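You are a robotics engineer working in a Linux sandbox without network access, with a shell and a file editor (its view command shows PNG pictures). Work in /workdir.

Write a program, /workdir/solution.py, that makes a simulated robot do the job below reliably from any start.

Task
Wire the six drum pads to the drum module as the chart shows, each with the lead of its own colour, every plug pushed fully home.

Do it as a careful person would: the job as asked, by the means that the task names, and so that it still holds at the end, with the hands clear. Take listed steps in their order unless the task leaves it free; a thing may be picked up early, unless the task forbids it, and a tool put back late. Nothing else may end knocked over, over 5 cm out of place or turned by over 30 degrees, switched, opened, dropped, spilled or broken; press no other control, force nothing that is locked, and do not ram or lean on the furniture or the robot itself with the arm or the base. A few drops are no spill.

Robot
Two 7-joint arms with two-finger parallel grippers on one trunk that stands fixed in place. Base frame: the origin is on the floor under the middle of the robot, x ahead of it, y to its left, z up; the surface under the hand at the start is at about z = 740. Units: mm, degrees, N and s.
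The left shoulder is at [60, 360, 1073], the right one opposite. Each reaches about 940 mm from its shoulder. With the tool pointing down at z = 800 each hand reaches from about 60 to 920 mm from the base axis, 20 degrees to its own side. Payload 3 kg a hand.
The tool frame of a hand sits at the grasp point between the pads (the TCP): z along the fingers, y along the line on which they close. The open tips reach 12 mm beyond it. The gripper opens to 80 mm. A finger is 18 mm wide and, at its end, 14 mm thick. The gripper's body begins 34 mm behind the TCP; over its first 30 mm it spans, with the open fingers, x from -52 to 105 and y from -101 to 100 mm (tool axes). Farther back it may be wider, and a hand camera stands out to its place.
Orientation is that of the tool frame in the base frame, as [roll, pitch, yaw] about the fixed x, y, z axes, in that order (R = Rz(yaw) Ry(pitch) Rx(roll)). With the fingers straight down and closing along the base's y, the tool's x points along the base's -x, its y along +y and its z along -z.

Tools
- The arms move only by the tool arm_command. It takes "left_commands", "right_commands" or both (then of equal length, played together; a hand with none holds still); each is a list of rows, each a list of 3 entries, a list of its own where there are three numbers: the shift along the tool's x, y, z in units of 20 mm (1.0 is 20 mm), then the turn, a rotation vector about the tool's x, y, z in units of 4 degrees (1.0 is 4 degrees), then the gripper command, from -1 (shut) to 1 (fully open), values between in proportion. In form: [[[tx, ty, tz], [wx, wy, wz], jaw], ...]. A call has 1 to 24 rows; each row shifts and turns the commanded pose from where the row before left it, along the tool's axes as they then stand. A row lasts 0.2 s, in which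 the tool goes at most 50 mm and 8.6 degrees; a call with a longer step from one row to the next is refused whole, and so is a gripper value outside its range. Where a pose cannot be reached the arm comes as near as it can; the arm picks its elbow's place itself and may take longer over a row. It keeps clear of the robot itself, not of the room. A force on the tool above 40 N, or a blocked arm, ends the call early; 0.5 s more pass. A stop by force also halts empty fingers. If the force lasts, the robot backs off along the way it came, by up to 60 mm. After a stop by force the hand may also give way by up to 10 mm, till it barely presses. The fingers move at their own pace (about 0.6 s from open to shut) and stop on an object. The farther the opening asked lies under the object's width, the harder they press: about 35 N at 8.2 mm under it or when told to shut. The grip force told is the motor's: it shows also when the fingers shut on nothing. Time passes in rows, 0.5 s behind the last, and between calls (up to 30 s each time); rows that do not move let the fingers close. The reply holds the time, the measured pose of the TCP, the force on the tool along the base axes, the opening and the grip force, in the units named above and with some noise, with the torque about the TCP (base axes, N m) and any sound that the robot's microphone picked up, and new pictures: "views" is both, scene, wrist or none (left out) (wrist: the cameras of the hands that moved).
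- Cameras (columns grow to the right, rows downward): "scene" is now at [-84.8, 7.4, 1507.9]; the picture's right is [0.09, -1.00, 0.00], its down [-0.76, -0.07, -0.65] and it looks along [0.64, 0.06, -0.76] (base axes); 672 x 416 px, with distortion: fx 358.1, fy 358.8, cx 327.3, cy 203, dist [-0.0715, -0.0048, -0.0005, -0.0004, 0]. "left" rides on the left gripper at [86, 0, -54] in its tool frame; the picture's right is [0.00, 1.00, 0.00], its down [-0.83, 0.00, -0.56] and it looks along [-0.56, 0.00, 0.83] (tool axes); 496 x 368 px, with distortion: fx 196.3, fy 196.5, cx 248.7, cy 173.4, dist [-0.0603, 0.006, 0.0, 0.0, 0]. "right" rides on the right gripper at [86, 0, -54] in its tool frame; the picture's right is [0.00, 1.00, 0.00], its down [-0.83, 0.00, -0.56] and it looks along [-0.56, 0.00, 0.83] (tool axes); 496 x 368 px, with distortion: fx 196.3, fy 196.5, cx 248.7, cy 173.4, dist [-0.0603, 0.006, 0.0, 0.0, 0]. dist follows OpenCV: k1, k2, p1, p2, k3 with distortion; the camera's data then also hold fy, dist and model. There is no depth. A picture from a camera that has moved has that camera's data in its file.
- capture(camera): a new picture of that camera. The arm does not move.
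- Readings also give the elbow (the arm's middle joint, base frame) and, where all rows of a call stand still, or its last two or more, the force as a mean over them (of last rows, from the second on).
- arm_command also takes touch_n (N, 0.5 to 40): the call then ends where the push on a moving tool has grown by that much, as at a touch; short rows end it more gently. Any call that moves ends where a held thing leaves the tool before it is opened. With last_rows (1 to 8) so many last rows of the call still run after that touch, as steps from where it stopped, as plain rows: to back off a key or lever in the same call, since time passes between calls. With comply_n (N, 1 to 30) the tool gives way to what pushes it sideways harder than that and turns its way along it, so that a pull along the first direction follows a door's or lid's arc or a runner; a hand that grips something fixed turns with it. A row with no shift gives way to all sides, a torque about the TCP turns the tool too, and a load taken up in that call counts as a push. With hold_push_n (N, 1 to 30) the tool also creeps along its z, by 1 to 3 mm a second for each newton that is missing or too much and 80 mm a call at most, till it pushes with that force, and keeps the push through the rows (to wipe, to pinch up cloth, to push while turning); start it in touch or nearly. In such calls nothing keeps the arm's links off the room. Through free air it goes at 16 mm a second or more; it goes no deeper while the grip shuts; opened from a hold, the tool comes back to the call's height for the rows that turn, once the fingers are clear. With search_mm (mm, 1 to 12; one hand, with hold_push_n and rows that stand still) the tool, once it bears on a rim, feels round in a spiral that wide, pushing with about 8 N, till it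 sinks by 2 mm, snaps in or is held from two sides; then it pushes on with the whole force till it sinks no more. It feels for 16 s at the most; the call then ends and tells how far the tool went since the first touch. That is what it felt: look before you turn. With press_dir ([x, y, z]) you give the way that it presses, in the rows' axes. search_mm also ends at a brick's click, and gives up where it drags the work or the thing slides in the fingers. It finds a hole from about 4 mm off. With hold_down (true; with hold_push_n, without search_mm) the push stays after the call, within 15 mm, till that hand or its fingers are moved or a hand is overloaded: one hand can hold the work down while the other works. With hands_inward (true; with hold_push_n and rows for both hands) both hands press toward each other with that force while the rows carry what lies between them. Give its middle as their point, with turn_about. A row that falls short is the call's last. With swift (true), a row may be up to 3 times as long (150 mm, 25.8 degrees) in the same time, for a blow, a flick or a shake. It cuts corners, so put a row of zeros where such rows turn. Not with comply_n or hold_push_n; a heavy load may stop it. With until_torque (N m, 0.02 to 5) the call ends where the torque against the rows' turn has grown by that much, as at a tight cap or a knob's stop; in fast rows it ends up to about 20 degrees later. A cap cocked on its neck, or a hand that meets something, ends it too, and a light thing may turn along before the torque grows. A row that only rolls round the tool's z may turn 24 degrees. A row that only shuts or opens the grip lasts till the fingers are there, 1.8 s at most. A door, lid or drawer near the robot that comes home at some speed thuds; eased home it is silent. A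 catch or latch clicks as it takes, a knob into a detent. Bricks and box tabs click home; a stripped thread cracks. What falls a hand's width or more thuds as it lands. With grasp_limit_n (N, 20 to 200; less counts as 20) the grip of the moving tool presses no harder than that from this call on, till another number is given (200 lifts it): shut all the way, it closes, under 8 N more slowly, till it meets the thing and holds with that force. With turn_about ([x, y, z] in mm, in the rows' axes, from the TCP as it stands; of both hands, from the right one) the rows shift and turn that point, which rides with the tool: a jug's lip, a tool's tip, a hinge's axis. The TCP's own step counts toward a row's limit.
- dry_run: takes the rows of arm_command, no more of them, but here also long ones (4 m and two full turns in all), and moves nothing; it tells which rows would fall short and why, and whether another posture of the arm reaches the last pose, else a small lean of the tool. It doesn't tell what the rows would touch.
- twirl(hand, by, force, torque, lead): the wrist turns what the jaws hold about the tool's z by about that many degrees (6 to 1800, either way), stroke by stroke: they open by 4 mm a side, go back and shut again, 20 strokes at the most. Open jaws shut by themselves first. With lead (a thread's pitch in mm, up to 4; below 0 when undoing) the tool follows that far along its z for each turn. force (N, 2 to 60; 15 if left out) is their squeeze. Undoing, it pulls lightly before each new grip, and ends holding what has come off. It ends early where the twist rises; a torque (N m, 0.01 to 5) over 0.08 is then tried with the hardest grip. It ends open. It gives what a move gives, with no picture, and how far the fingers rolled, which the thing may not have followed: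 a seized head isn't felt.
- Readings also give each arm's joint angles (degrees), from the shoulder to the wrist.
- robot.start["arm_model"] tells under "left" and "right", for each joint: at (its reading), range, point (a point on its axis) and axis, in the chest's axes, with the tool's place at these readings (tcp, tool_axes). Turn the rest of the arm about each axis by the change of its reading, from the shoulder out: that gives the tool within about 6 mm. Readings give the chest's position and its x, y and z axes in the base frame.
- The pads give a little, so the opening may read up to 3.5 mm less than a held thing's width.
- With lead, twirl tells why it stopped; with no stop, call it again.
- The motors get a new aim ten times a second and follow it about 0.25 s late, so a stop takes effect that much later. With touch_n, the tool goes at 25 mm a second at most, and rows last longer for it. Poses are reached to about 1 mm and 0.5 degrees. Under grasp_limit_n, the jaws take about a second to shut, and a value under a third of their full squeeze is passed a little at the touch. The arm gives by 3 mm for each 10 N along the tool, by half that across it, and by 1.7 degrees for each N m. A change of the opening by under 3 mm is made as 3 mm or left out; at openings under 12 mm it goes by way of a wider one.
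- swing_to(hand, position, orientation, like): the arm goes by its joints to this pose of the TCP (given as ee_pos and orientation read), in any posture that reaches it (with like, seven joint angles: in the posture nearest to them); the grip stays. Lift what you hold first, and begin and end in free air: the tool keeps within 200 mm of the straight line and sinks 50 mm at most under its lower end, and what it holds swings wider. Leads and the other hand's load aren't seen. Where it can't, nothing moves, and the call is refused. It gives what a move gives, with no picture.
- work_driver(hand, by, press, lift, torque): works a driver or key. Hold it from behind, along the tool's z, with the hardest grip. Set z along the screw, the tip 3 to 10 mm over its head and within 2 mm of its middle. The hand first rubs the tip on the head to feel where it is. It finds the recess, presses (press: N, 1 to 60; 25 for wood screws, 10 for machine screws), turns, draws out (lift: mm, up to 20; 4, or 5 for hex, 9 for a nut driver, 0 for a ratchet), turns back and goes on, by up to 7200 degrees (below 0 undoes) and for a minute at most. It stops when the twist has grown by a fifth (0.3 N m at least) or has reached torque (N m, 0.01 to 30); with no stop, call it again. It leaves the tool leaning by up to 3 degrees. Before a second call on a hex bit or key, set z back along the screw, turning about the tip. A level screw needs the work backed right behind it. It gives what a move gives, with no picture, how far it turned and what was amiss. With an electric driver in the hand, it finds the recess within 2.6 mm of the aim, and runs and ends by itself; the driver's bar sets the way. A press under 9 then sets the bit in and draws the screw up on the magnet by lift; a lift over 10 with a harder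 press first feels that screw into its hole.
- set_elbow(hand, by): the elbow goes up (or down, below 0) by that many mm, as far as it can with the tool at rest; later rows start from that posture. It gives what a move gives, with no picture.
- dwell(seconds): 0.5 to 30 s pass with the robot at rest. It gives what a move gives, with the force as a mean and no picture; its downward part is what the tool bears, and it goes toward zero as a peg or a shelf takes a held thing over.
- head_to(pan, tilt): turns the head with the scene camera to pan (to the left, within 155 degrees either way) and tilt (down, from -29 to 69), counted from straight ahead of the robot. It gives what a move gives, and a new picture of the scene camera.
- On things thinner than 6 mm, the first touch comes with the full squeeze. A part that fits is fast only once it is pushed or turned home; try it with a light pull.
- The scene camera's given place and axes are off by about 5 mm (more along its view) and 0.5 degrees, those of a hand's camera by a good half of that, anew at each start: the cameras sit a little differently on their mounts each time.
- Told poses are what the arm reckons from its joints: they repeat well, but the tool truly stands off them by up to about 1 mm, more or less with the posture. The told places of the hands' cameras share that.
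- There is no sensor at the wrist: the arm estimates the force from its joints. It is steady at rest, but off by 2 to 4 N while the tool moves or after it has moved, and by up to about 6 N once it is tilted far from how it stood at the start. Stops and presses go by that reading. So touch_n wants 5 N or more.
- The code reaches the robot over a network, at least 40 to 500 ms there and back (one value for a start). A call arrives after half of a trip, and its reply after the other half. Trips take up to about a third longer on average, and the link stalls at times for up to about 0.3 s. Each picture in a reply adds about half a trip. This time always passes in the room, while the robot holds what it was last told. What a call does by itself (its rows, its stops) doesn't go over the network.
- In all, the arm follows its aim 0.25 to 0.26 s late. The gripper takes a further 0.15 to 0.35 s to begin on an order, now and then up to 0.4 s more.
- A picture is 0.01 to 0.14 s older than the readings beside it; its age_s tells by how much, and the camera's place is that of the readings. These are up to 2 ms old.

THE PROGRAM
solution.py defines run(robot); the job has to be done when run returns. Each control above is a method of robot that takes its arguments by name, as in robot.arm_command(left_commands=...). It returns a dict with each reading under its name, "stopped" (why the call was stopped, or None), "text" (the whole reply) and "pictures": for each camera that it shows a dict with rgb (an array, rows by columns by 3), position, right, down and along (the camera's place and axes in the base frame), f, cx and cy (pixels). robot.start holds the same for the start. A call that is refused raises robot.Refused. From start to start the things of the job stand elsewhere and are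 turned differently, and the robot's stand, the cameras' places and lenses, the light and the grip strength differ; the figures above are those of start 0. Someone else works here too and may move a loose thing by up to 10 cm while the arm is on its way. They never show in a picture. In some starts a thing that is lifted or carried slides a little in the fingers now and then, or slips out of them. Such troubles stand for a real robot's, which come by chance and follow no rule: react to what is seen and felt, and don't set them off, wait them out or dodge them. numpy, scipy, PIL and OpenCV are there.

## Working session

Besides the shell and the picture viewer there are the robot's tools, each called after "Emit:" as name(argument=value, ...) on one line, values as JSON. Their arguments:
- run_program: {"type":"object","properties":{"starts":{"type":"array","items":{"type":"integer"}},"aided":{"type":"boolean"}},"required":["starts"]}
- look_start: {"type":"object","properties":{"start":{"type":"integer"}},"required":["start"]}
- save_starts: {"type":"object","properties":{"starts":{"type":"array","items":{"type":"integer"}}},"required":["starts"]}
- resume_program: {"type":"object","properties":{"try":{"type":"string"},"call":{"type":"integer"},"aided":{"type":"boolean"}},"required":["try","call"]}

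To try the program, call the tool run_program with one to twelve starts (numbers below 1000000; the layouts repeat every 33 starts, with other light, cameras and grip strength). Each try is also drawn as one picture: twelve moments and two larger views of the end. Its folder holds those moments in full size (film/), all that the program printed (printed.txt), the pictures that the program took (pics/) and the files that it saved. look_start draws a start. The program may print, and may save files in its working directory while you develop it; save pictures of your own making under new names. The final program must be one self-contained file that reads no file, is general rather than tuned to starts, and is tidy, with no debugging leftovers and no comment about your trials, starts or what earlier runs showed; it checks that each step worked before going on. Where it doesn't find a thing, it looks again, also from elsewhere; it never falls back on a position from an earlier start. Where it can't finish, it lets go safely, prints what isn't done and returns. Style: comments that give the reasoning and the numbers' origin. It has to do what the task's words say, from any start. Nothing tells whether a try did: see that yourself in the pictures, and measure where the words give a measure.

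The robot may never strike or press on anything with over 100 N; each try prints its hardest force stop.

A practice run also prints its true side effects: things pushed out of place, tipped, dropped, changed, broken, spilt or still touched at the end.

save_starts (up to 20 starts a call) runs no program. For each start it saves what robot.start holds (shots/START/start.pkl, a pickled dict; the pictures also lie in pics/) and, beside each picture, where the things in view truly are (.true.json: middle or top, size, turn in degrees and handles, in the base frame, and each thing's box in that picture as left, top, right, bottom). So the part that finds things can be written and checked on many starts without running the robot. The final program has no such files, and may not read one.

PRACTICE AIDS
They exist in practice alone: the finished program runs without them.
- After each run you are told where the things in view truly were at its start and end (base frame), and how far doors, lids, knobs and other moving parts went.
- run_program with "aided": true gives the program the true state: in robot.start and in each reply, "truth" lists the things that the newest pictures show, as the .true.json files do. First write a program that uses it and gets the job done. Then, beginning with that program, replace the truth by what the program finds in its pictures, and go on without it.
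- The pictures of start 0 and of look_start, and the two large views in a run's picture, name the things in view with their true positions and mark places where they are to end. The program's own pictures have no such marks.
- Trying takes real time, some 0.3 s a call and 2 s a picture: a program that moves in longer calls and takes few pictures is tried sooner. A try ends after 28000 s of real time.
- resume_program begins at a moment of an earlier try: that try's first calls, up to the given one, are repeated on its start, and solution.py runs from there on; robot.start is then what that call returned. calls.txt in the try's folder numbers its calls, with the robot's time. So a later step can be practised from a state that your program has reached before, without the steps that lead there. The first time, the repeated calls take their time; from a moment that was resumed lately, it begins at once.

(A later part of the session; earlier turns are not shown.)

Emit:
run_program(starts=[35,39,43,47,49,50,44,53,19,21,22,23])

```text
start 35: the program ran to its end; ended at 1153 s after 636 calls; force stops 0; side effects: yellow lead a is still touched; yellow lead is still touched; picture: runs/020_start35/film.png
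truly, at the start (base frame, mm): red lead middle [517.0, 230.0, 743.0]; red plug middle [482.0, 52.0, 747.0], turned 155.0 degrees; red plug middle [523.0, 49.0, 747.0], turned 169.0 degrees; white lead middle [313.0, 288.0, 743.0]; white plug middle [306.0, 106.0, 747.0], turned 10.0 degrees; white plug middle [348.0, 109.0, 747.0], turned -180.0 degrees; green lead middle [401.0, 282.0, 743.0]; green plug middle [403.0, 100.0, 747.0], turned 13.0 degrees; green plug middle [444.0, 105.0, 747.0], turned -177.0 degrees; yellow lead middle [310.0, -271.0, 743.0]; yellow plug middle [298.0, -90.0, 747.0], turned 170.0 degrees; yellow plug middle [340.0, -93.0, 747.0], turned 172.0 degrees; blue lead middle [473.0, -248.0, 743.0]; blue plug middle [496.0, -68.0, 747.0], turned -7.0 degrees; blue plug middle [537.0, -78.0, 747.0], turned 163.0 degrees; orange lead middle [323.0, -153.0, 745.0]
truly, at the end (base frame, mm): red lead middle [449.0, 201.0, 759.0]; red plug middle [563.0, 39.0, 776.0], turned -90.0 degrees; red plug middle [563.0, 375.0, 776.0], turned 91.0 degrees; white lead middle [390.0, 174.0, 754.0]; white plug middle [563.0, 75.0, 776.0], turned 93.0 degrees; white plug middle [563.0, 265.0, 776.0], turned 94.0 degrees; green lead middle [417.0, 66.0, 762.0]; green plug middle [563.0, 155.0, 776.0], turned 93.0 degrees; green plug middle [563.0, -33.0, 776.0], turned 87.0 degrees; yellow lead middle [290.0, 72.0, 752.0]; yellow plug middle [562.0, 3.0, 776.0], turned 9.0 degrees; blue lead middle [460.0, -430.0, 747.0]; blue plug middle [276.0, -355.0, 747.0], turned -120.0 degrees; blue plug middle [563.0, -295.0, 776.0], turned 90.0 degrees; orange lead middle [412.0, -269.0, 756.0]; orange plug middle [562.0, -69.0, 776.0], turned 87.0 degrees

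start 39: the program ran to its end; ended at 825 s after 482 calls; force stops 1, the hardest at 40 N; side effects: none; picture: runs/020_start39/film.png
truly, at the start (base frame, mm): red lead middle [631.0, 389.0, 744.0]; red plug middle [597.0, 216.0, 747.0], turned 154.0 degrees; red plug middle [638.0, 207.0, 747.0], turned 165.0 degrees; white lead middle [437.0, 356.0, 743.0]; white plug middle [401.0, 178.0, 747.0], turned 1.0 degrees; white plug middle [442.0, 174.0, 747.0], turned 171.0 degrees; green lead middle [551.0, 364.0, 743.0]; green plug middle [487.0, 194.0, 747.0], turned -8.0 degrees; green plug middle [527.0, 184.0, 747.0], turned 162.0 degrees; yellow lead middle [404.0, -149.0, 743.0]; yellow plug middle [401.0, 32.0, 747.0], turned 169.0 degrees; yellow plug middle [443.0, 28.0, 747.0], turned 168.0 degrees; blue lead middle [612.0, -242.0, 743.0]; blue plug middle [579.0, -63.0, 747.0], turned 11.0 degrees; blue plug middle [621.0, -60.0, 747.0], turned -179.0 degrees; orange lead middle [476.0, -201.0, 743.0]
truly, at the end (base frame, mm): red lead middle [507.0, 291.0, 754.0]; red plug middle [663.0, 139.0, 776.0], turned 92.0 degrees; red plug middle [663.0, 475.0, 776.0], turned 91.0 degrees; white lead middle [489.0, 277.0, 758.0]; white plug middle [663.0, 175.0, 776.0], turned 89.0 degrees; white plug middle [663.0, 365.0, 776.0], turned -92.0 degrees; green lead middle [509.0, 216.0, 753.0]; green plug middle [663.0, 67.0, 776.0], turned 87.0 degrees; green plug middle [663.0, 255.0, 776.0], turned -93.0 degrees; yellow lead middle [490.0, 6.0, 752.0]; yellow plug middle [663.0, 103.0, 776.0], turned 87.0 degrees; yellow plug middle [663.0, -85.0, 776.0], turned 83.0 degrees; blue lead middle [491.0, -102.0, 752.0]; blue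 plug middle [663.0, -5.0, 776.0], turned 90.0 degrees; blue plug middle [663.0, -195.0, 776.0], turned 90.0 degrees; orange lead middle [509.0, -138.0, 756.0]

start 43: the program ran to its end; ended at 1118 s after 547 calls; force stops 0; side effects: none; picture: runs/020_start43/film.png
truly, at the start (base frame, mm): red lead middle [654.0, 239.0, 743.0]; red plug middle [640.0, 58.0, 747.0], turned 162.0 degrees; red plug middle [682.0, 60.0, 747.0], turned 176.0 degrees; white lead middle [530.0, 331.0, 745.0]; white plug middle [466.0, 160.0, 747.0], turned -19.0 degrees; white plug middle [490.0, 157.0, 747.0], turned -160.0 degrees; green lead middle [535.0, 265.0, 744.0]; green plug middle [557.0, 84.0, 747.0], turned -171.0 degrees; green plug middle [597.0, 95.0, 747.0], turned -168.0 degrees; yellow lead middle [488.0, -179.0, 743.0]; yellow plug middle [465.0, 1.0, 747.0], turned 175.0 degrees; yellow plug middle [507.0, 1.0, 747.0], turned 175.0 degrees; blue lead middle [659.0, -299.0, 744.0]; blue plug middle [658.0, -113.0, 747.0], turned -3.0 degrees; blue plug middle [696.0, -128.0, 747.0], turned 179.0 degrees; orange lead middle [621.0, -265.0, 744.0]
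truly, at the end (base frame, mm): red lead middle [602.0, 279.0, 760.0]; red plug middle [713.0, 89.0, 776.0], turned 91.0 degrees; red plug middle [713.0, 425.0, 776.0], turned 93.0 degrees; white lead middle [540.0, 218.0, 756.0]; white plug middle [713.0, 125.0, 776.0], turned 88.0 degrees; white plug middle [713.0, 315.0, 776.0], turned 90.0 degrees; green lead middle [557.0, 164.0, 754.0]; green plug middle [713.0, 17.0, 776.0], turned -105.0 degrees; green plug middle [713.0, 205.0, 776.0], turned 91.0 degrees; yellow lead middle [555.0, -46.0, 753.0]; yellow plug middle [713.0, -135.0, 776.0], turned 91.0 degrees; yellow plug middle [713.0, 53.0, 776.0], turned 88.0 degrees; blue lead middle [596.0, -214.0, 753.0]; blue plug middle [713.0, -55.0, 776.0], turned 89.0 degrees; blue plug middle [713.0, -245.0, 776.0], turned 89.0 degrees; orange lead middle [614.0, -205.0, 763.0]

start 47: the program ran to its end; ended at 983 s after 514 calls; force stops 0; side effects: none; picture: runs/020_start47/film.png
truly, at the start (base frame, mm): red lead middle [623.0, 272.0, 743.0]; red plug middle [638.0, 91.0, 747.0], turned 141.0 degrees; red plug middle [679.0, 99.0, 747.0], turned 179.0 degrees; white lead middle [459.0, 254.0, 743.0]; white plug middle [470.0, 72.0, 747.0], turned 17.0 degrees; white plug middle [511.0, 80.0, 747.0], turned -174.0 degrees; green lead middle [538.0, 366.0, 743.0]; green plug middle [548.0, 184.0, 747.0], turned 15.0 degrees; green plug middle [589.0, 191.0, 747.0], turned -175.0 degrees; yellow lead middle [501.0, -214.0, 743.0]; yellow plug middle [457.0, -34.0, 747.0], turned -179.0 degrees; yellow plug middle [500.0, -37.0, 747.0], turned 42.0 degrees; blue lead middle [672.0, -255.0, 743.0]; blue plug middle [640.0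, -76.0, 747.0], turned 10.0 degrees; blue plug middle [682.0, -73.0, 747.0], turned -179.0 degrees; orange lead middle [565.0, -250.0, 744.0]
truly, at the end (base frame, mm): red lead middle [560.0, 246.0, 754.0]; red plug middle [713.0, 89.0, 776.0], turned 90.0 degrees; red plug middle [713.0, 425.0, 776.0], turned -90.0 degrees; white lead middle [539.0, 209.0, 755.0]; white plug middle [713.0, 125.0, 776.0], turned -159.0 degrees; white plug middle [713.0, 315.0, 776.0], turned -90.0 degrees; green lead middle [553.0, 146.0, 756.0]; green plug middle [713.0, 17.0, 776.0], turned 91.0 degrees; green plug middle [713.0, 205.0, 776.0], turned 91.0 degrees; yellow lead middle [479.0, -19.0, 676.0]; yellow plug middle [417.0, -43.0, 415.0], turned -69.0 degrees; yellow plug middle [713.0, 53.0, 776.0], turned -87.0 degrees; blue lead middle [544.0, -148.0, 753.0]; blue plug middle [713.0, -55.0, 776.0], turned 92.0 degrees; blue plug middle [713.0, -245.0, 776.0], turned 89.0 degrees; orange lead middle [559.0, -186.0, 754.0]

start 49: the program ran to its end; ended at 800 s after 453 calls; force stops 0; side effects: none; picture: runs/020_start49/film.png
truly, at the start (base frame, mm): red lead middle [665.0, 275.0, 743.0]; red plug middle [642.0, 95.0, 747.0], turned 159.0 degrees; red plug middle [684.0, 95.0, 747.0], turned 173.0 degrees; white lead middle [507.0, 410.0, 743.0]; white plug middle [479.0, 230.0, 747.0], turned 3.0 degrees; white plug middle [520.0, 229.0, 747.0], turned 173.0 degrees; green lead middle [592.0, 285.0, 743.0]; green plug middle [560.0, 106.0, 747.0], turned 2.0 degrees; green plug middle [601.0, 103.0, 747.0], turned 172.0 degrees; yellow lead middle [519.0, -170.0, 743.0]; yellow plug middle [460.0, 5.0, 747.0], turned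 -172.0 degrees; yellow plug middle [502.0, 6.0, 747.0], turned -175.0 degrees; blue lead middle [656.0, -262.0, 743.0]; blue plug middle [632.0, -82.0, 747.0], turned 11.0 degrees; blue plug middle [674.0, -81.0, 747.0], turned 177.0 degrees; orange lead middle [592.0, -307.0, 744.0]
truly, at the end (base frame, mm): red lead middle [565.0, 254.0, 753.0]; red plug middle [713.0, 89.0, 776.0], turned 93.0 degrees; red plug middle [713.0, 425.0, 776.0], turned 92.0 degrees; white lead middle [539.0, 229.0, 756.0]; white plug middle [713.0, 125.0, 776.0], turned -85.0 degrees; white plug middle [713.0, 315.0, 776.0], turned -86.0 degrees; green lead middle [550.0, 112.0, 754.0]; green plug middle [713.0, 205.0, 776.0], turned 88.0 degrees; green plug middle [713.0, 17.0, 776.0], turned -83.0 degrees; yellow lead middle [588.0, -90.0, 753.0]; yellow plug middle [713.0, -135.0, 776.0], turned 90.0 degrees; yellow plug middle [713.0, 53.0, 776.0], turned 89.0 degrees; blue lead middle [542.0, -149.0, 754.0]; blue plug middle [713.0, -55.0, 776.0], turned 89.0 degrees; blue plug middle [713.0, -245.0, 776.0], turned 90.0 degrees; orange lead middle [558.0, -186.0, 756.0]

start 50: the program ran to its end; ended at 702 s after 402 calls; force stops 0; side effects: none; picture: runs/020_start50/film.png
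truly, at the start (base frame, mm): red lead middle [686.0, 220.0, 743.0]; red plug middle [649.0, 42.0, 747.0], turned 155.0 degrees; red plug middle [691.0, 39.0, 747.0], turned 168.0 degrees; white lead middle [463.0, 204.0, 743.0]; white plug middle [446.0, 23.0, 747.0], turned 7.0 degrees; white plug middle [487.0, 24.0, 747.0], turned 177.0 degrees; green lead middle [613.0, 307.0, 743.0]; green plug middle [559.0, 134.0, 747.0], turned -5.0 degrees; green plug middle [600.0, 126.0, 747.0], turned 165.0 degrees; yellow lead middle [513.0, -280.0, 743.0]; yellow plug middle [465.0, -102.0, 747.0], turned -174.0 degrees; yellow plug middle [504.0, -102.0, 747.0], turned 21.0 degrees; blue lead middle [658.0, -308.0, 743.0]; blue plug middle [635.0, -133.0, 747.0], turned 14.0 degrees; blue plug middle [677.0, -126.0, 747.0], turned -171.0 degrees; orange lead middle [619.0, -194.0, 746.0]
truly, at the end (base frame, mm): red lead middle [567.0, 185.0, 770.0]; red plug middle [713.0, 39.0, 776.0], turned -91.0 degrees; red plug middle [713.0, 375.0, 776.0], turned 90.0 degrees; white lead middle [548.0, 173.0, 761.0]; white plug middle [713.0, 265.0, 776.0], turned -89.0 degrees; white plug middle [713.0, 75.0, 776.0], turned -90.0 degrees; green lead middle [572.0, 107.0, 759.0]; green plug middle [713.0, 155.0, 776.0], turned -93.0 degrees; green plug middle [713.0, -33.0, 776.0], turned 90.0 degrees; yellow lead middle [555.0, -144.0, 755.0]; yellow plug middle [713.0, 3.0, 776.0], turned -91.0 degrees; yellow plug middle [713.0, -185.0, 776.0], turned 92.0 degrees; blue lead middle [546.0, -187.0, 753.0]; blue plug middle [713.0, -105.0, 776.0], turned 90.0 degrees; blue plug middle [713.0, -295.0, 776.0], turned 90.0 degrees; orange lead middle [581.0, -234.0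, 759.0]

start 44: the program ran to its end; ended at 663 s after 371 calls; force stops 0; side effects: none; picture: runs/020_start44/film.png
truly, at the start (base frame, mm): red lead middle [566.0, 288.0, 743.0]; red plug middle [551.0, 113.0, 747.0], turned 74.0 degrees; red plug middle [592.0, 106.0, 747.0], turned 167.0 degrees; white lead middle [424.0, 350.0, 744.0]; white plug middle [366.0, 178.0, 747.0], turned -8.0 degrees; white plug middle [407.0, 169.0, 747.0], turned -6.0 degrees; green lead middle [444.0, 369.0, 745.0]; green plug middle [453.0, 190.0, 747.0], turned -156.0 degrees; green plug middle [494.0, 193.0, 747.0], turned -166.0 degrees; yellow lead middle [402.0, -109.0, 743.0]; yellow plug middle [384.0, 68.0, 747.0], turned -176.0 degrees; yellow plug middle [426.0, 73.0, 747.0], turned -176.0 degrees; blue lead middle [572.0, -255.0, 744.0]; blue plug middle [536.0, -80.0, 747.0], turned 12.0 degrees; blue plug middle [578.0, -73.0, 747.0], turned -173.0 degrees; orange lead middle [543.0, -227.0, 743.0]
truly, at the end (base frame, mm): red lead middle [466.0, 248.0, 753.0]; red plug middle [613.0, 89.0, 776.0], turned 90.0 degrees; red plug middle [613.0, 425.0, 776.0], turned 90.0 degrees; white lead middle [454.0, 189.0, 759.0]; white plug middle [613.0, 125.0, 776.0], turned 91.0 degrees; white plug middle [613.0, 315.0, 776.0], turned -92.0 degrees; green lead middle [469.0, 181.0, 758.0]; green plug middle [613.0, 17.0, 776.0], turned -87.0 degrees; green plug middle [613.0, 205.0, 776.0], turned -30.0 degrees; yellow lead middle [442.0, -34.0, 752.0]; yellow plug middle [613.0, 53.0, 776.0], turned 88.0 degrees; yellow plug middle [613.0, -135.0, 776.0], turned -82.0 degrees; blue lead middle [513.0, -236.0, 753.0]; blue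 plug middle [613.0, -55.0, 776.0], turned 91.0 degrees; blue plug middle [613.0, -245.0, 776.0], turned 89.0 degrees; orange lead middle [528.0, -222.0, 765.0]

start 53: the program ran to its end; ended at 1066 s after 599 calls; force stops 1, the hardest at 40 N; side effects: yellow lead a is still touched; picture: runs/020_start53/film.png
truly, at the start (base frame, mm): red lead middle [452.0, 277.0, 743.0]; red plug middle [443.0, 95.0, 747.0], turned 164.0 degrees; red plug middle [485.0, 98.0, 747.0], turned 177.0 degrees; white lead middle [293.0, 242.0, 744.0]; white plug middle [254.0, 63.0, 747.0], turned 176.0 degrees; white plug middle [297.0, 63.0, 747.0], turned 178.0 degrees; green lead middle [318.0, 342.0, 744.0]; green plug middle [362.0, 169.0, 747.0], turned -166.0 degrees; green plug middle [394.0, 176.0, 747.0], turned 38.0 degrees; yellow lead middle [286.0, -259.0, 743.0]; yellow plug middle [269.0, -78.0, 747.0], turned 173.0 degrees; yellow plug middle [311.0, -79.0, 747.0], turned 173.0 degrees; blue lead middle [418.0, -258.0, 745.0]; blue plug middle [444.0, -78.0, 747.0], turned -145.0 degrees; blue plug middle [492.0, -91.0, 747.0], turned 153.0 degrees; orange lead middle [408.0, -154.0, 743.0]
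truly, at the end (base frame, mm): red lead middle [360.0, 252.0, 754.0]; red plug middle [513.0, 89.0, 776.0], turned 90.0 degrees; red plug middle [513.0, 425.0, 776.0], turned 91.0 degrees; white lead middle [340.0, 232.0, 754.0]; white plug middle [513.0, 125.0, 776.0], turned 76.0 degrees; white plug middle [513.0, 315.0, 776.0], turned 149.0 degrees; green lead middle [370.0, 180.0, 753.0]; green plug middle [513.0, 17.0, 776.0], turned 92.0 degrees; green plug middle [513.0, 205.0, 776.0], turned 91.0 degrees; yellow lead middle [349.0, -19.0, 762.0]; yellow plug middle [179.0, 113.0, 743.0], turned -97.0 degrees; yellow plug middle [513.0, 53.0, 776.0], turned 86.0 degrees; blue lead middle [343.0, -166.0, 751.0]; blue plug middle [513.0, -55.0, 776.0], turned 89.0 degrees; blue plug middle [513.0, -245.0, 776.0], turned 90.0 degrees; orange lead middle [373.0, -179.0, 757.0]

start 19: the program ran to its end; ended at 672 s after 376 calls; force stops 0; side effects: none; picture: runs/020_start19/film.png
truly, at the start (base frame, mm): red lead middle [561.0, 238.0, 743.0]; red plug middle [548.0, 61.0, 747.0], turned 103.0 degrees; red plug middle [589.0, 56.0, 747.0], turned 170.0 degrees; white lead middle [374.0, 297.0, 744.0]; white plug middle [349.0, 118.0, 747.0], turned 178.0 degrees; white plug middle [382.0, 117.0, 747.0], turned 173.0 degrees; green lead middle [417.0, 282.0, 743.0]; green plug middle [431.0, 100.0, 747.0], turned -170.0 degrees; green plug middle [471.0, 110.0, 747.0], turned -170.0 degrees; yellow lead middle [422.0, -187.0, 747.0]; yellow plug middle [387.0, -8.0, 747.0], turned 13.0 degrees; yellow plug middle [431.0, -12.0, 747.0], turned -8.0 degrees; blue lead middle [580.0, -344.0, 743.0]; blue plug middle [547.0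, -165.0, 747.0], turned 11.0 degrees; blue plug middle [589.0, -163.0, 747.0], turned -179.0 degrees; orange lead middle [437.0, -206.0, 743.0]
truly, at the end (base frame, mm): red lead middle [463.0, 199.0, 753.0]; red plug middle [613.0, 39.0, 776.0], turned 91.0 degrees; red plug middle [613.0, 375.0, 776.0], turned 91.0 degrees; white lead middle [444.0, 162.0, 755.0]; white plug middle [613.0, 75.0, 776.0], turned -103.0 degrees; white plug middle [613.0, 265.0, 776.0], turned -90.0 degrees; green lead middle [477.0, 103.0, 757.0]; green plug middle [613.0, 155.0, 776.0], turned 89.0 degrees; green plug middle [613.0, -33.0, 776.0], turned -94.0 degrees; yellow lead middle [496.0, -129.0, 759.0]; yellow plug middle [613.0, -185.0, 776.0], turned 94.0 degrees; yellow plug middle [613.0, 3.0, 776.0], turned 91.0 degrees; blue lead middle [444.0, -211.0, 753.0]; blue plug middle [613.0, -105.0, 776.0], turned 87.0 degrees; blue plug middle [613.0, -295.0, 776.0], turned 90.0 degrees; orange lead middle [459.0, -234.0, 754.0]

start 21: the program ran to its end; ended at 755 s after 380 calls; force stops 0; side effects: none; picture: runs/020_start21/film.png
truly, at the start (base frame, mm): red lead middle [610.0, 198.0, 743.0]; red plug middle [585.0, 24.0, 747.0], turned 82.0 degrees; red plug middle [626.0, 15.0, 747.0], turned 165.0 degrees; white lead middle [422.0, 204.0, 743.0]; white plug middle [422.0, 22.0, 747.0], turned 12.0 degrees; white plug middle [464.0, 27.0, 747.0], turned -178.0 degrees; green lead middle [527.0, 213.0, 743.0]; green plug middle [503.0, 33.0, 747.0], turned 5.0 degrees; green plug middle [545.0, 32.0, 747.0], turned 175.0 degrees; yellow lead middle [396.0, -276.0, 743.0]; yellow plug middle [405.0, -95.0, 747.0], turned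 -9.0 degrees; yellow plug middle [447.0, -102.0, 747.0], turned -5.0 degrees; blue lead middle [597.0, -279.0, 743.0]; blue plug middle [583.0, -98.0, 747.0], turned 4.0 degrees; blue plug middle [626.0, -100.0, 747.0], turned 175.0 degrees; orange lead middle [477.0, -369.0, 743.0]
truly, at the end (base frame, mm): red lead middle [513.0, 203.0, 755.0]; red plug middle [663.0, 39.0, 776.0], turned 89.0 degrees; red plug middle [663.0, 375.0, 776.0], turned 92.0 degrees; white lead middle [490.0, 180.0, 753.0]; white plug middle [663.0, 75.0, 776.0], turned -90.0 degrees; white plug middle [663.0, 265.0, 776.0], turned 91.0 degrees; green lead middle [489.0, 66.0, 755.0]; green plug middle [663.0, -33.0, 776.0], turned -92.0 degrees; green plug middle [663.0, 155.0, 776.0], turned -124.0 degrees; yellow lead middle [512.0, -111.0, 753.0]; yellow plug middle [663.0, -185.0, 776.0], turned -87.0 degrees; yellow plug middle [663.0, 3.0, 776.0], turned -88.0 degrees; blue lead middle [492.0, -199.0, 754.0]; blue plug middle [663.0, -105.0, 776.0], turned 89.0 degrees; blue plug middle [663.0, -295.0, 776.0], turned 89.0 degrees; orange lead middle [508.0, -237.0, 756.0]

start 22: the program ran to its end; ended at 960 s after 520 calls; force stops 0; side effects: yellow lead is still touched; picture: runs/020_start22/film.png
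truly, at the start (base frame, mm): red lead middle [568.0, 334.0, 743.0]; red plug middle [549.0, 153.0, 747.0], turned 160.0 degrees; red plug middle [591.0, 153.0, 747.0], turned 174.0 degrees; white lead middle [366.0, 234.0, 743.0]; white plug middle [369.0, 52.0, 747.0], turned 13.0 degrees; white plug middle [411.0, 58.0, 747.0], turned -177.0 degrees; green lead middle [478.0, 195.0, 743.0]; green plug middle [478.0, 14.0, 747.0], turned 12.0 degrees; green plug middle [519.0, 18.0, 747.0], turned -178.0 degrees; yellow lead middle [324.0, -336.0, 729.0]; yellow plug middle [348.0, -158.0, 747.0], turned -18.0 degrees; yellow plug middle [389.0, -172.0, 747.0], turned -20.0 degrees; blue lead middle [568.0, -284.0, 743.0]; blue plug middle [531.0, -107.0, 747.0], turned 12.0 degrees; blue plug middle [573.0, -103.0, 747.0], turned -178.0 degrees; orange lead middle [450.0, -284.0, 743.0]
truly, at the end (base frame, mm): red lead middle [465.0, 201.0, 754.0]; red plug middle [613.0, 39.0, 776.0], turned 91.0 degrees; red plug middle [613.0, 375.0, 776.0], turned 90.0 degrees; white lead middle [439.0, 181.0, 757.0]; white plug middle [613.0, 75.0, 776.0], turned -83.0 degrees; white plug middle [613.0, 265.0, 776.0], turned 40.0 degrees; green lead middle [481.0, 107.0, 753.0]; green plug middle [613.0, 155.0, 776.0], turned -91.0 degrees; green plug middle [613.0, -33.0, 776.0], turned 91.0 degrees; yellow lead middle [487.0, -379.0, 942.0]; yellow plug middle [395.0, -528.0, 942.0], turned -43.0 degrees; yellow plug middle [612.0, -185.0, 776.0], turned -89.0 degrees; blue lead middle [444.0, -196.0, 754.0]; blue plug middle [613.0, -105.0, 776.0], turned -78.0 degrees; blue plug middle [613.0, -295.0, 776.0], turned 90.0 degrees; orange lead middle [459.0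, -240.0, 754.0]

start 23: the program ran to its end; ended at 755 s after 366 calls; force stops 27, the hardest at 63 N; side effects: green lead is still touched; picture: runs/020_start23/film.png
truly, at the start (base frame, mm): red lead middle [598.0, 201.0, 743.0]; red plug middle [583.0, 21.0, 747.0], turned 162.0 degrees; red plug middle [625.0, 22.0, 747.0], turned 175.0 degrees; white lead middle [473.0, 199.0, 743.0]; white plug middle [415.0, 28.0, 747.0], turned -7.0 degrees; white plug middle [455.0, 17.0, 747.0], turned 160.0 degrees; green lead middle [516.0, 217.0, 744.0]; green plug middle [485.0, 39.0, 747.0], turned -10.0 degrees; green plug middle [536.0, 35.0, 747.0], turned 2.0 degrees; yellow lead middle [416.0, -324.0, 743.0]; yellow plug middle [420.0, -143.0, 747.0], turned 167.0 degrees; yellow plug middle [462.0, -149.0, 747.0], turned 166.0 degrees; blue lead middle [621.0, -268.0, 743.0]; blue plug middle [589.0, -98.0, 747.0], turned 23.0 degrees; blue plug middle [629.0, -85.0, 747.0], turned -164.0 degrees; orange lead middle [515.0, -280.0, 743.0]
truly, at the end (base frame, mm): red lead middle [552.0, 214.0, 765.0]; red plug middle [663.0, 39.0, 776.0], turned -96.0 degrees; red plug middle [663.0, 375.0, 776.0], turned 93.0 degrees; white lead middle [555.0, 161.0, 764.0]; white plug middle [663.0, 75.0, 776.0], turned 90.0 degrees; white plug middle [663.0, 265.0, 776.0], turned 90.0 degrees; green lead middle [561.0, 158.0, 854.0]; green plug middle [662.0, -32.0, 777.0], turned 58.0 degrees; green plug middle [661.0, 155.0, 776.0], turned -69.0 degrees; yellow lead middle [498.0, -153.0, 752.0]; yellow plug middle [381.0, -49.0, 747.0], turned 8.0 degrees; yellow plug middle [663.0, 3.0, 776.0], turned 89.0 degrees; blue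 lead middle [588.0, -330.0, 749.0]; blue plug middle [593.0, -140.0, 747.0], turned 15.0 degrees; blue plug middle [663.0, -295.0, 776.0], turned 89.0 degrees; orange lead middle [467.0, -427.0, 747.0]
CRASH
```

```bash
cd /workdir && cat > rep.sh <<'E'
#!/bin/bash
# short report of runs; repeated lines are counted
for d in runs/$1; do echo "== $d: $(grep -c SEATED $d/log.txt) seated, $(tail -1 $d/log.txt | cut -c1-40) $(grep -v '^CRASH' $d/printed.txt | head -3 | cut -c1-150) order: $(grep SEATED $d/log.txt | awk '{printf "%s%d ",substr($4,1,1),$5}')"; grep -E "SETBACK|HEARD|CRASH|Error|DRAG|pluck|CHECK" $d/log.txt | cut -c1-${2:-100} | awk '{k=$0; sub(/^ *[0-9]+ c[0-9]+/,"",k); k=substr(k,1,28); if(k==p){n++}else{if(n)print "      +" n; n=0; print}; p=k} END{if(n)print "      +" n}' | head -${3:-14}; done
E
./rep.sh '020_*'
```

```text
== runs/020_start19: 12 seated,   672 c376 DONE 12  order: r390 w280 o-390 b-280 o-54 y18 b-90 r54 y-170 g170 g-18 w90 
== runs/020_start21: 12 seated,   754 c380 DONE 12  order: r390 w280 o-390 b-280 y18 b-90 w90 r54 y-170 g170 g-18 o-54 
  651 c330 pluck cost 40.7 cover 35 score 0.44
  651 c330 DRAG [ 172. -216.] 65 at 40 65
== runs/020_start22: 11 seated,   960 c520 DONE 11  order: r390 w280 o-390 b-280 b-90 g-18 r54 g170 w90 y-170 o-54 
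  542 c310 HEARD thud
  582 c331 SETBACK: the yellow plug is no longer there
  601 c341 DRAG [ 311. -178.] 180 at 40 8
  655 c367 DRAG [ 311. -254.] 180 at 191 16
  668 c373 SETBACK: the fingers missed the cable
  765 c426 pluck cost 29.1 cover 7 score 0.22
  765 c426 SETBACK: the yellow lead lies out of reach
  787 c437 DRAG [311. -80.] 180 at 40 -8
  802 c444 SETBACK: the fingers missed the cable
  819 c453 SETBACK: the yellow plug is no longer there
      +1
  849 c467 SETBACK: the fingers closed to 18 mm, which is not the barrel
  860 c472 SETBACK: the yellow plug is no longer there
  872 c478 pluck cost 27.2 cover 64 score 0.67
== runs/020_start23: 9 seated,   order: r390 g170 o-390 b-280 y18 g-18 r54 w280 w90 
  456 c228 pluck cost 28.1 cover 28 score 0.96
  456 c228 DRAG [212.  42.] -100 at 40 45
  561 c276 pluck cost 28.5 cover 29 score 0.92
  561 c276 DRAG [262.  65.] -112 at 56 17
  609 c295 pluck cost 37.1 cover 131 score 0.34
  609 c295 SETBACK: the white lead lies out of reach
  630 c303 pluck cost 28.2 cover 133 score 0.32
  630 c303 SETBACK: the white lead lies out of reach
  642 c307 pluck cost 31.9 cover 126 score 0.30
  642 c307 SETBACK: the white lead lies out of reach
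  711 c337 SETBACK: stopped (left hand): the force on the tool passed its limit at 57 N (the reading
      +11
  754 c365 CRASH Traceback (most recent call last):
== runs/020_start35: 10 seated,  1153 c636 DONE 10  order: r390 w280 o-390 b-280 y18 o-54 r54 g170 g-18 w90 
  283 c176 pluck cost 32.8 cover 40 score 0.68
  283 c176 DRAG [ 102. -171.] 69 at 40 34
  352 c216 pluck cost 32.8 cover 48 score 0.88
  352 c216 DRAG [  89. -242.] 27 at 72 35
  410 c244 SETBACK: the yellow plug is no longer there
  427 c254 DRAG [ 311. -128.] 180 at 40 32
  479 c281 DRAG [ 311. -110.] 180 at 40 40
  536 c311 SETBACK: the yellow plug is no longer there
  552 c321 DRAG [311. -82.] 180 at 40 40
  565 c327 SETBACK: the fingers missed the cable
  577 c334 SETBACK: the yellow plug is no longer there
  584 c338 pluck cost 29.3 cover 66 score 0.65
  584 c338 DRAG [ 212. -182.] 79 at 40 -66
  623 c357 SETBACK: the yellow plug is no longer there
== runs/020_start39: 12 seated,   825 c482 DONE 12  order: r390 w280 o-390 b-280 b-90 y-170 y18 o-54 r54 g170 g-18 w90 
  367 c226 pluck cost 25.2 cover 44 score 0.84
  367 c226 DRAG [ 178. -189.] 70 at 48 62
  408 c248 pluck cost 25.2 cover 21 score 0.84
  408 c248 DRAG [ 170. -194.] 62 at 48 62
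  446 c267 pluck cost 25.2 cover 20 score 0.85
  446 c267 DRAG [ 168. -195.] 60 at 48 60
  585 c347 pluck cost 28.7 cover 38 score 0.92
  585 c347 DRAG [140. 107.] -104 at 40 76
  679 c399 pluck cost 35.7 cover 39 score 0.75
  679 c399 DRAG [198. 111.] -101 at 40 71
== runs/020_start43: 12 seated,  1118 c547 DONE 12  order: r390 g170 o-390 b-280 y18 b-90 r54 y-170 w280 g-18 w90 o-54 
  289 c137 SETBACK: the plug did not snap home
      +1
  895 c434 pluck cost 33.9 cover 37 score 0.80
  895 c434 DRAG [ 105. -360.] 9 at 38 -39
 1014 c496 SETBACK: the plug did not find its socket
== runs/020_start44: 12 seated,   663 c371 DONE 12  order: r390 w280 o-390 b-280 b-90 y-170 y18 o-54 r54 g170 g-18 w90 
== runs/020_start47: 11 seated,   983 c505 DONE 11  order: r390 w280 o-390 b-280 y18 b-90 o-54 r54 g170 g-18 w90 
  316 c168 SETBACK: it found no way there; nothing moved
  344 c181 pluck cost 29.1 cover 6 score 0.16
  344 c181 DRAG [300. -68.] -171 at 40 25
  394 c205 SETBACK: it found no way there; nothing moved
      +1
  430 c223 DRAG [311. -76.] -180 at 40 24
  481 c245 SETBACK: it found no way there; nothing moved
      +2
  583 c299 pluck cost 25.2 cover 35 score 0.83
  583 c299 DRAG [ 166. -243.] 62 at 40 62
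  672 c342 SETBACK: it found no way there; nothing moved
      +1
  947 c489 SETBACK: the yellow plug is no longer there
  964 c496 SETBACK: it found no way there; nothing moved
== runs/020_start49: 12 seated,   800 c453 DONE 12  order: r390 w280 o-390 b-280 y18 b-90 y-170 o-54 r54 g170 g-18 w90 
  408 c237 SETBACK: stopped in row 4 (left hand): the held thing left the tool; the commanded pose i
  489 c283 pluck cost 29.9 cover 66 score 0.58
  489 c283 DRAG [ 153. -237.] 72 at 40 64
== runs/020_start50: 12 seated,   702 c402 DONE 12  order: r390 w280 o-390 b-280 b-90 y-170 o-54 y18 r54 g170 g-18 w90 
  537 c314 pluck cost 28.5 cover 76 score 0.58
  537 c314 DRAG [119. 145.] -107 at 65 -59
  568 c331 pluck cost 29.1 cover 78 score 0.60
  568 c331 DRAG [119. 145.] -106 at 16 39
== runs/020_start53: 11 seated,  1066 c599 DONE 11  order: r390 g170 o-390 b-280 w280 g-18 r54 w90 y18 b-90 o-54 
  328 c199 pluck cost 28.7 cover 27 score 0.74
  328 c199 DRAG [106. 284.] -72 at 40 -64
  431 c255 SETBACK: stopped in row 5 (left hand): the held thing left the tool; the commanded pose i
  538 c316 pluck cost 27.9 cover 17 score 0.19
  538 c316 SETBACK: the yellow lead lies out of reach
  557 c326 DRAG [311. -90.] 180 at 40 32
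  618 c356 pluck cost 25.7 cover 22 score 0.15
  618 c356 DRAG [133.   1.] 21 at 40 29
  665 c381 pluck cost 30.6 cover 19 score 0.16
  665 c381 DRAG [293. -67.] -168 at 40 28
  719 c410 DRAG [311. -68.] 180 at 40 24
  772 c437 DRAG [311. -74.] 180 at 40 24
  867 c492 pluck cost 26.1 cover 46 score 0.79
  867 c492 DRAG [111. -19.] 56 at 40 56
```

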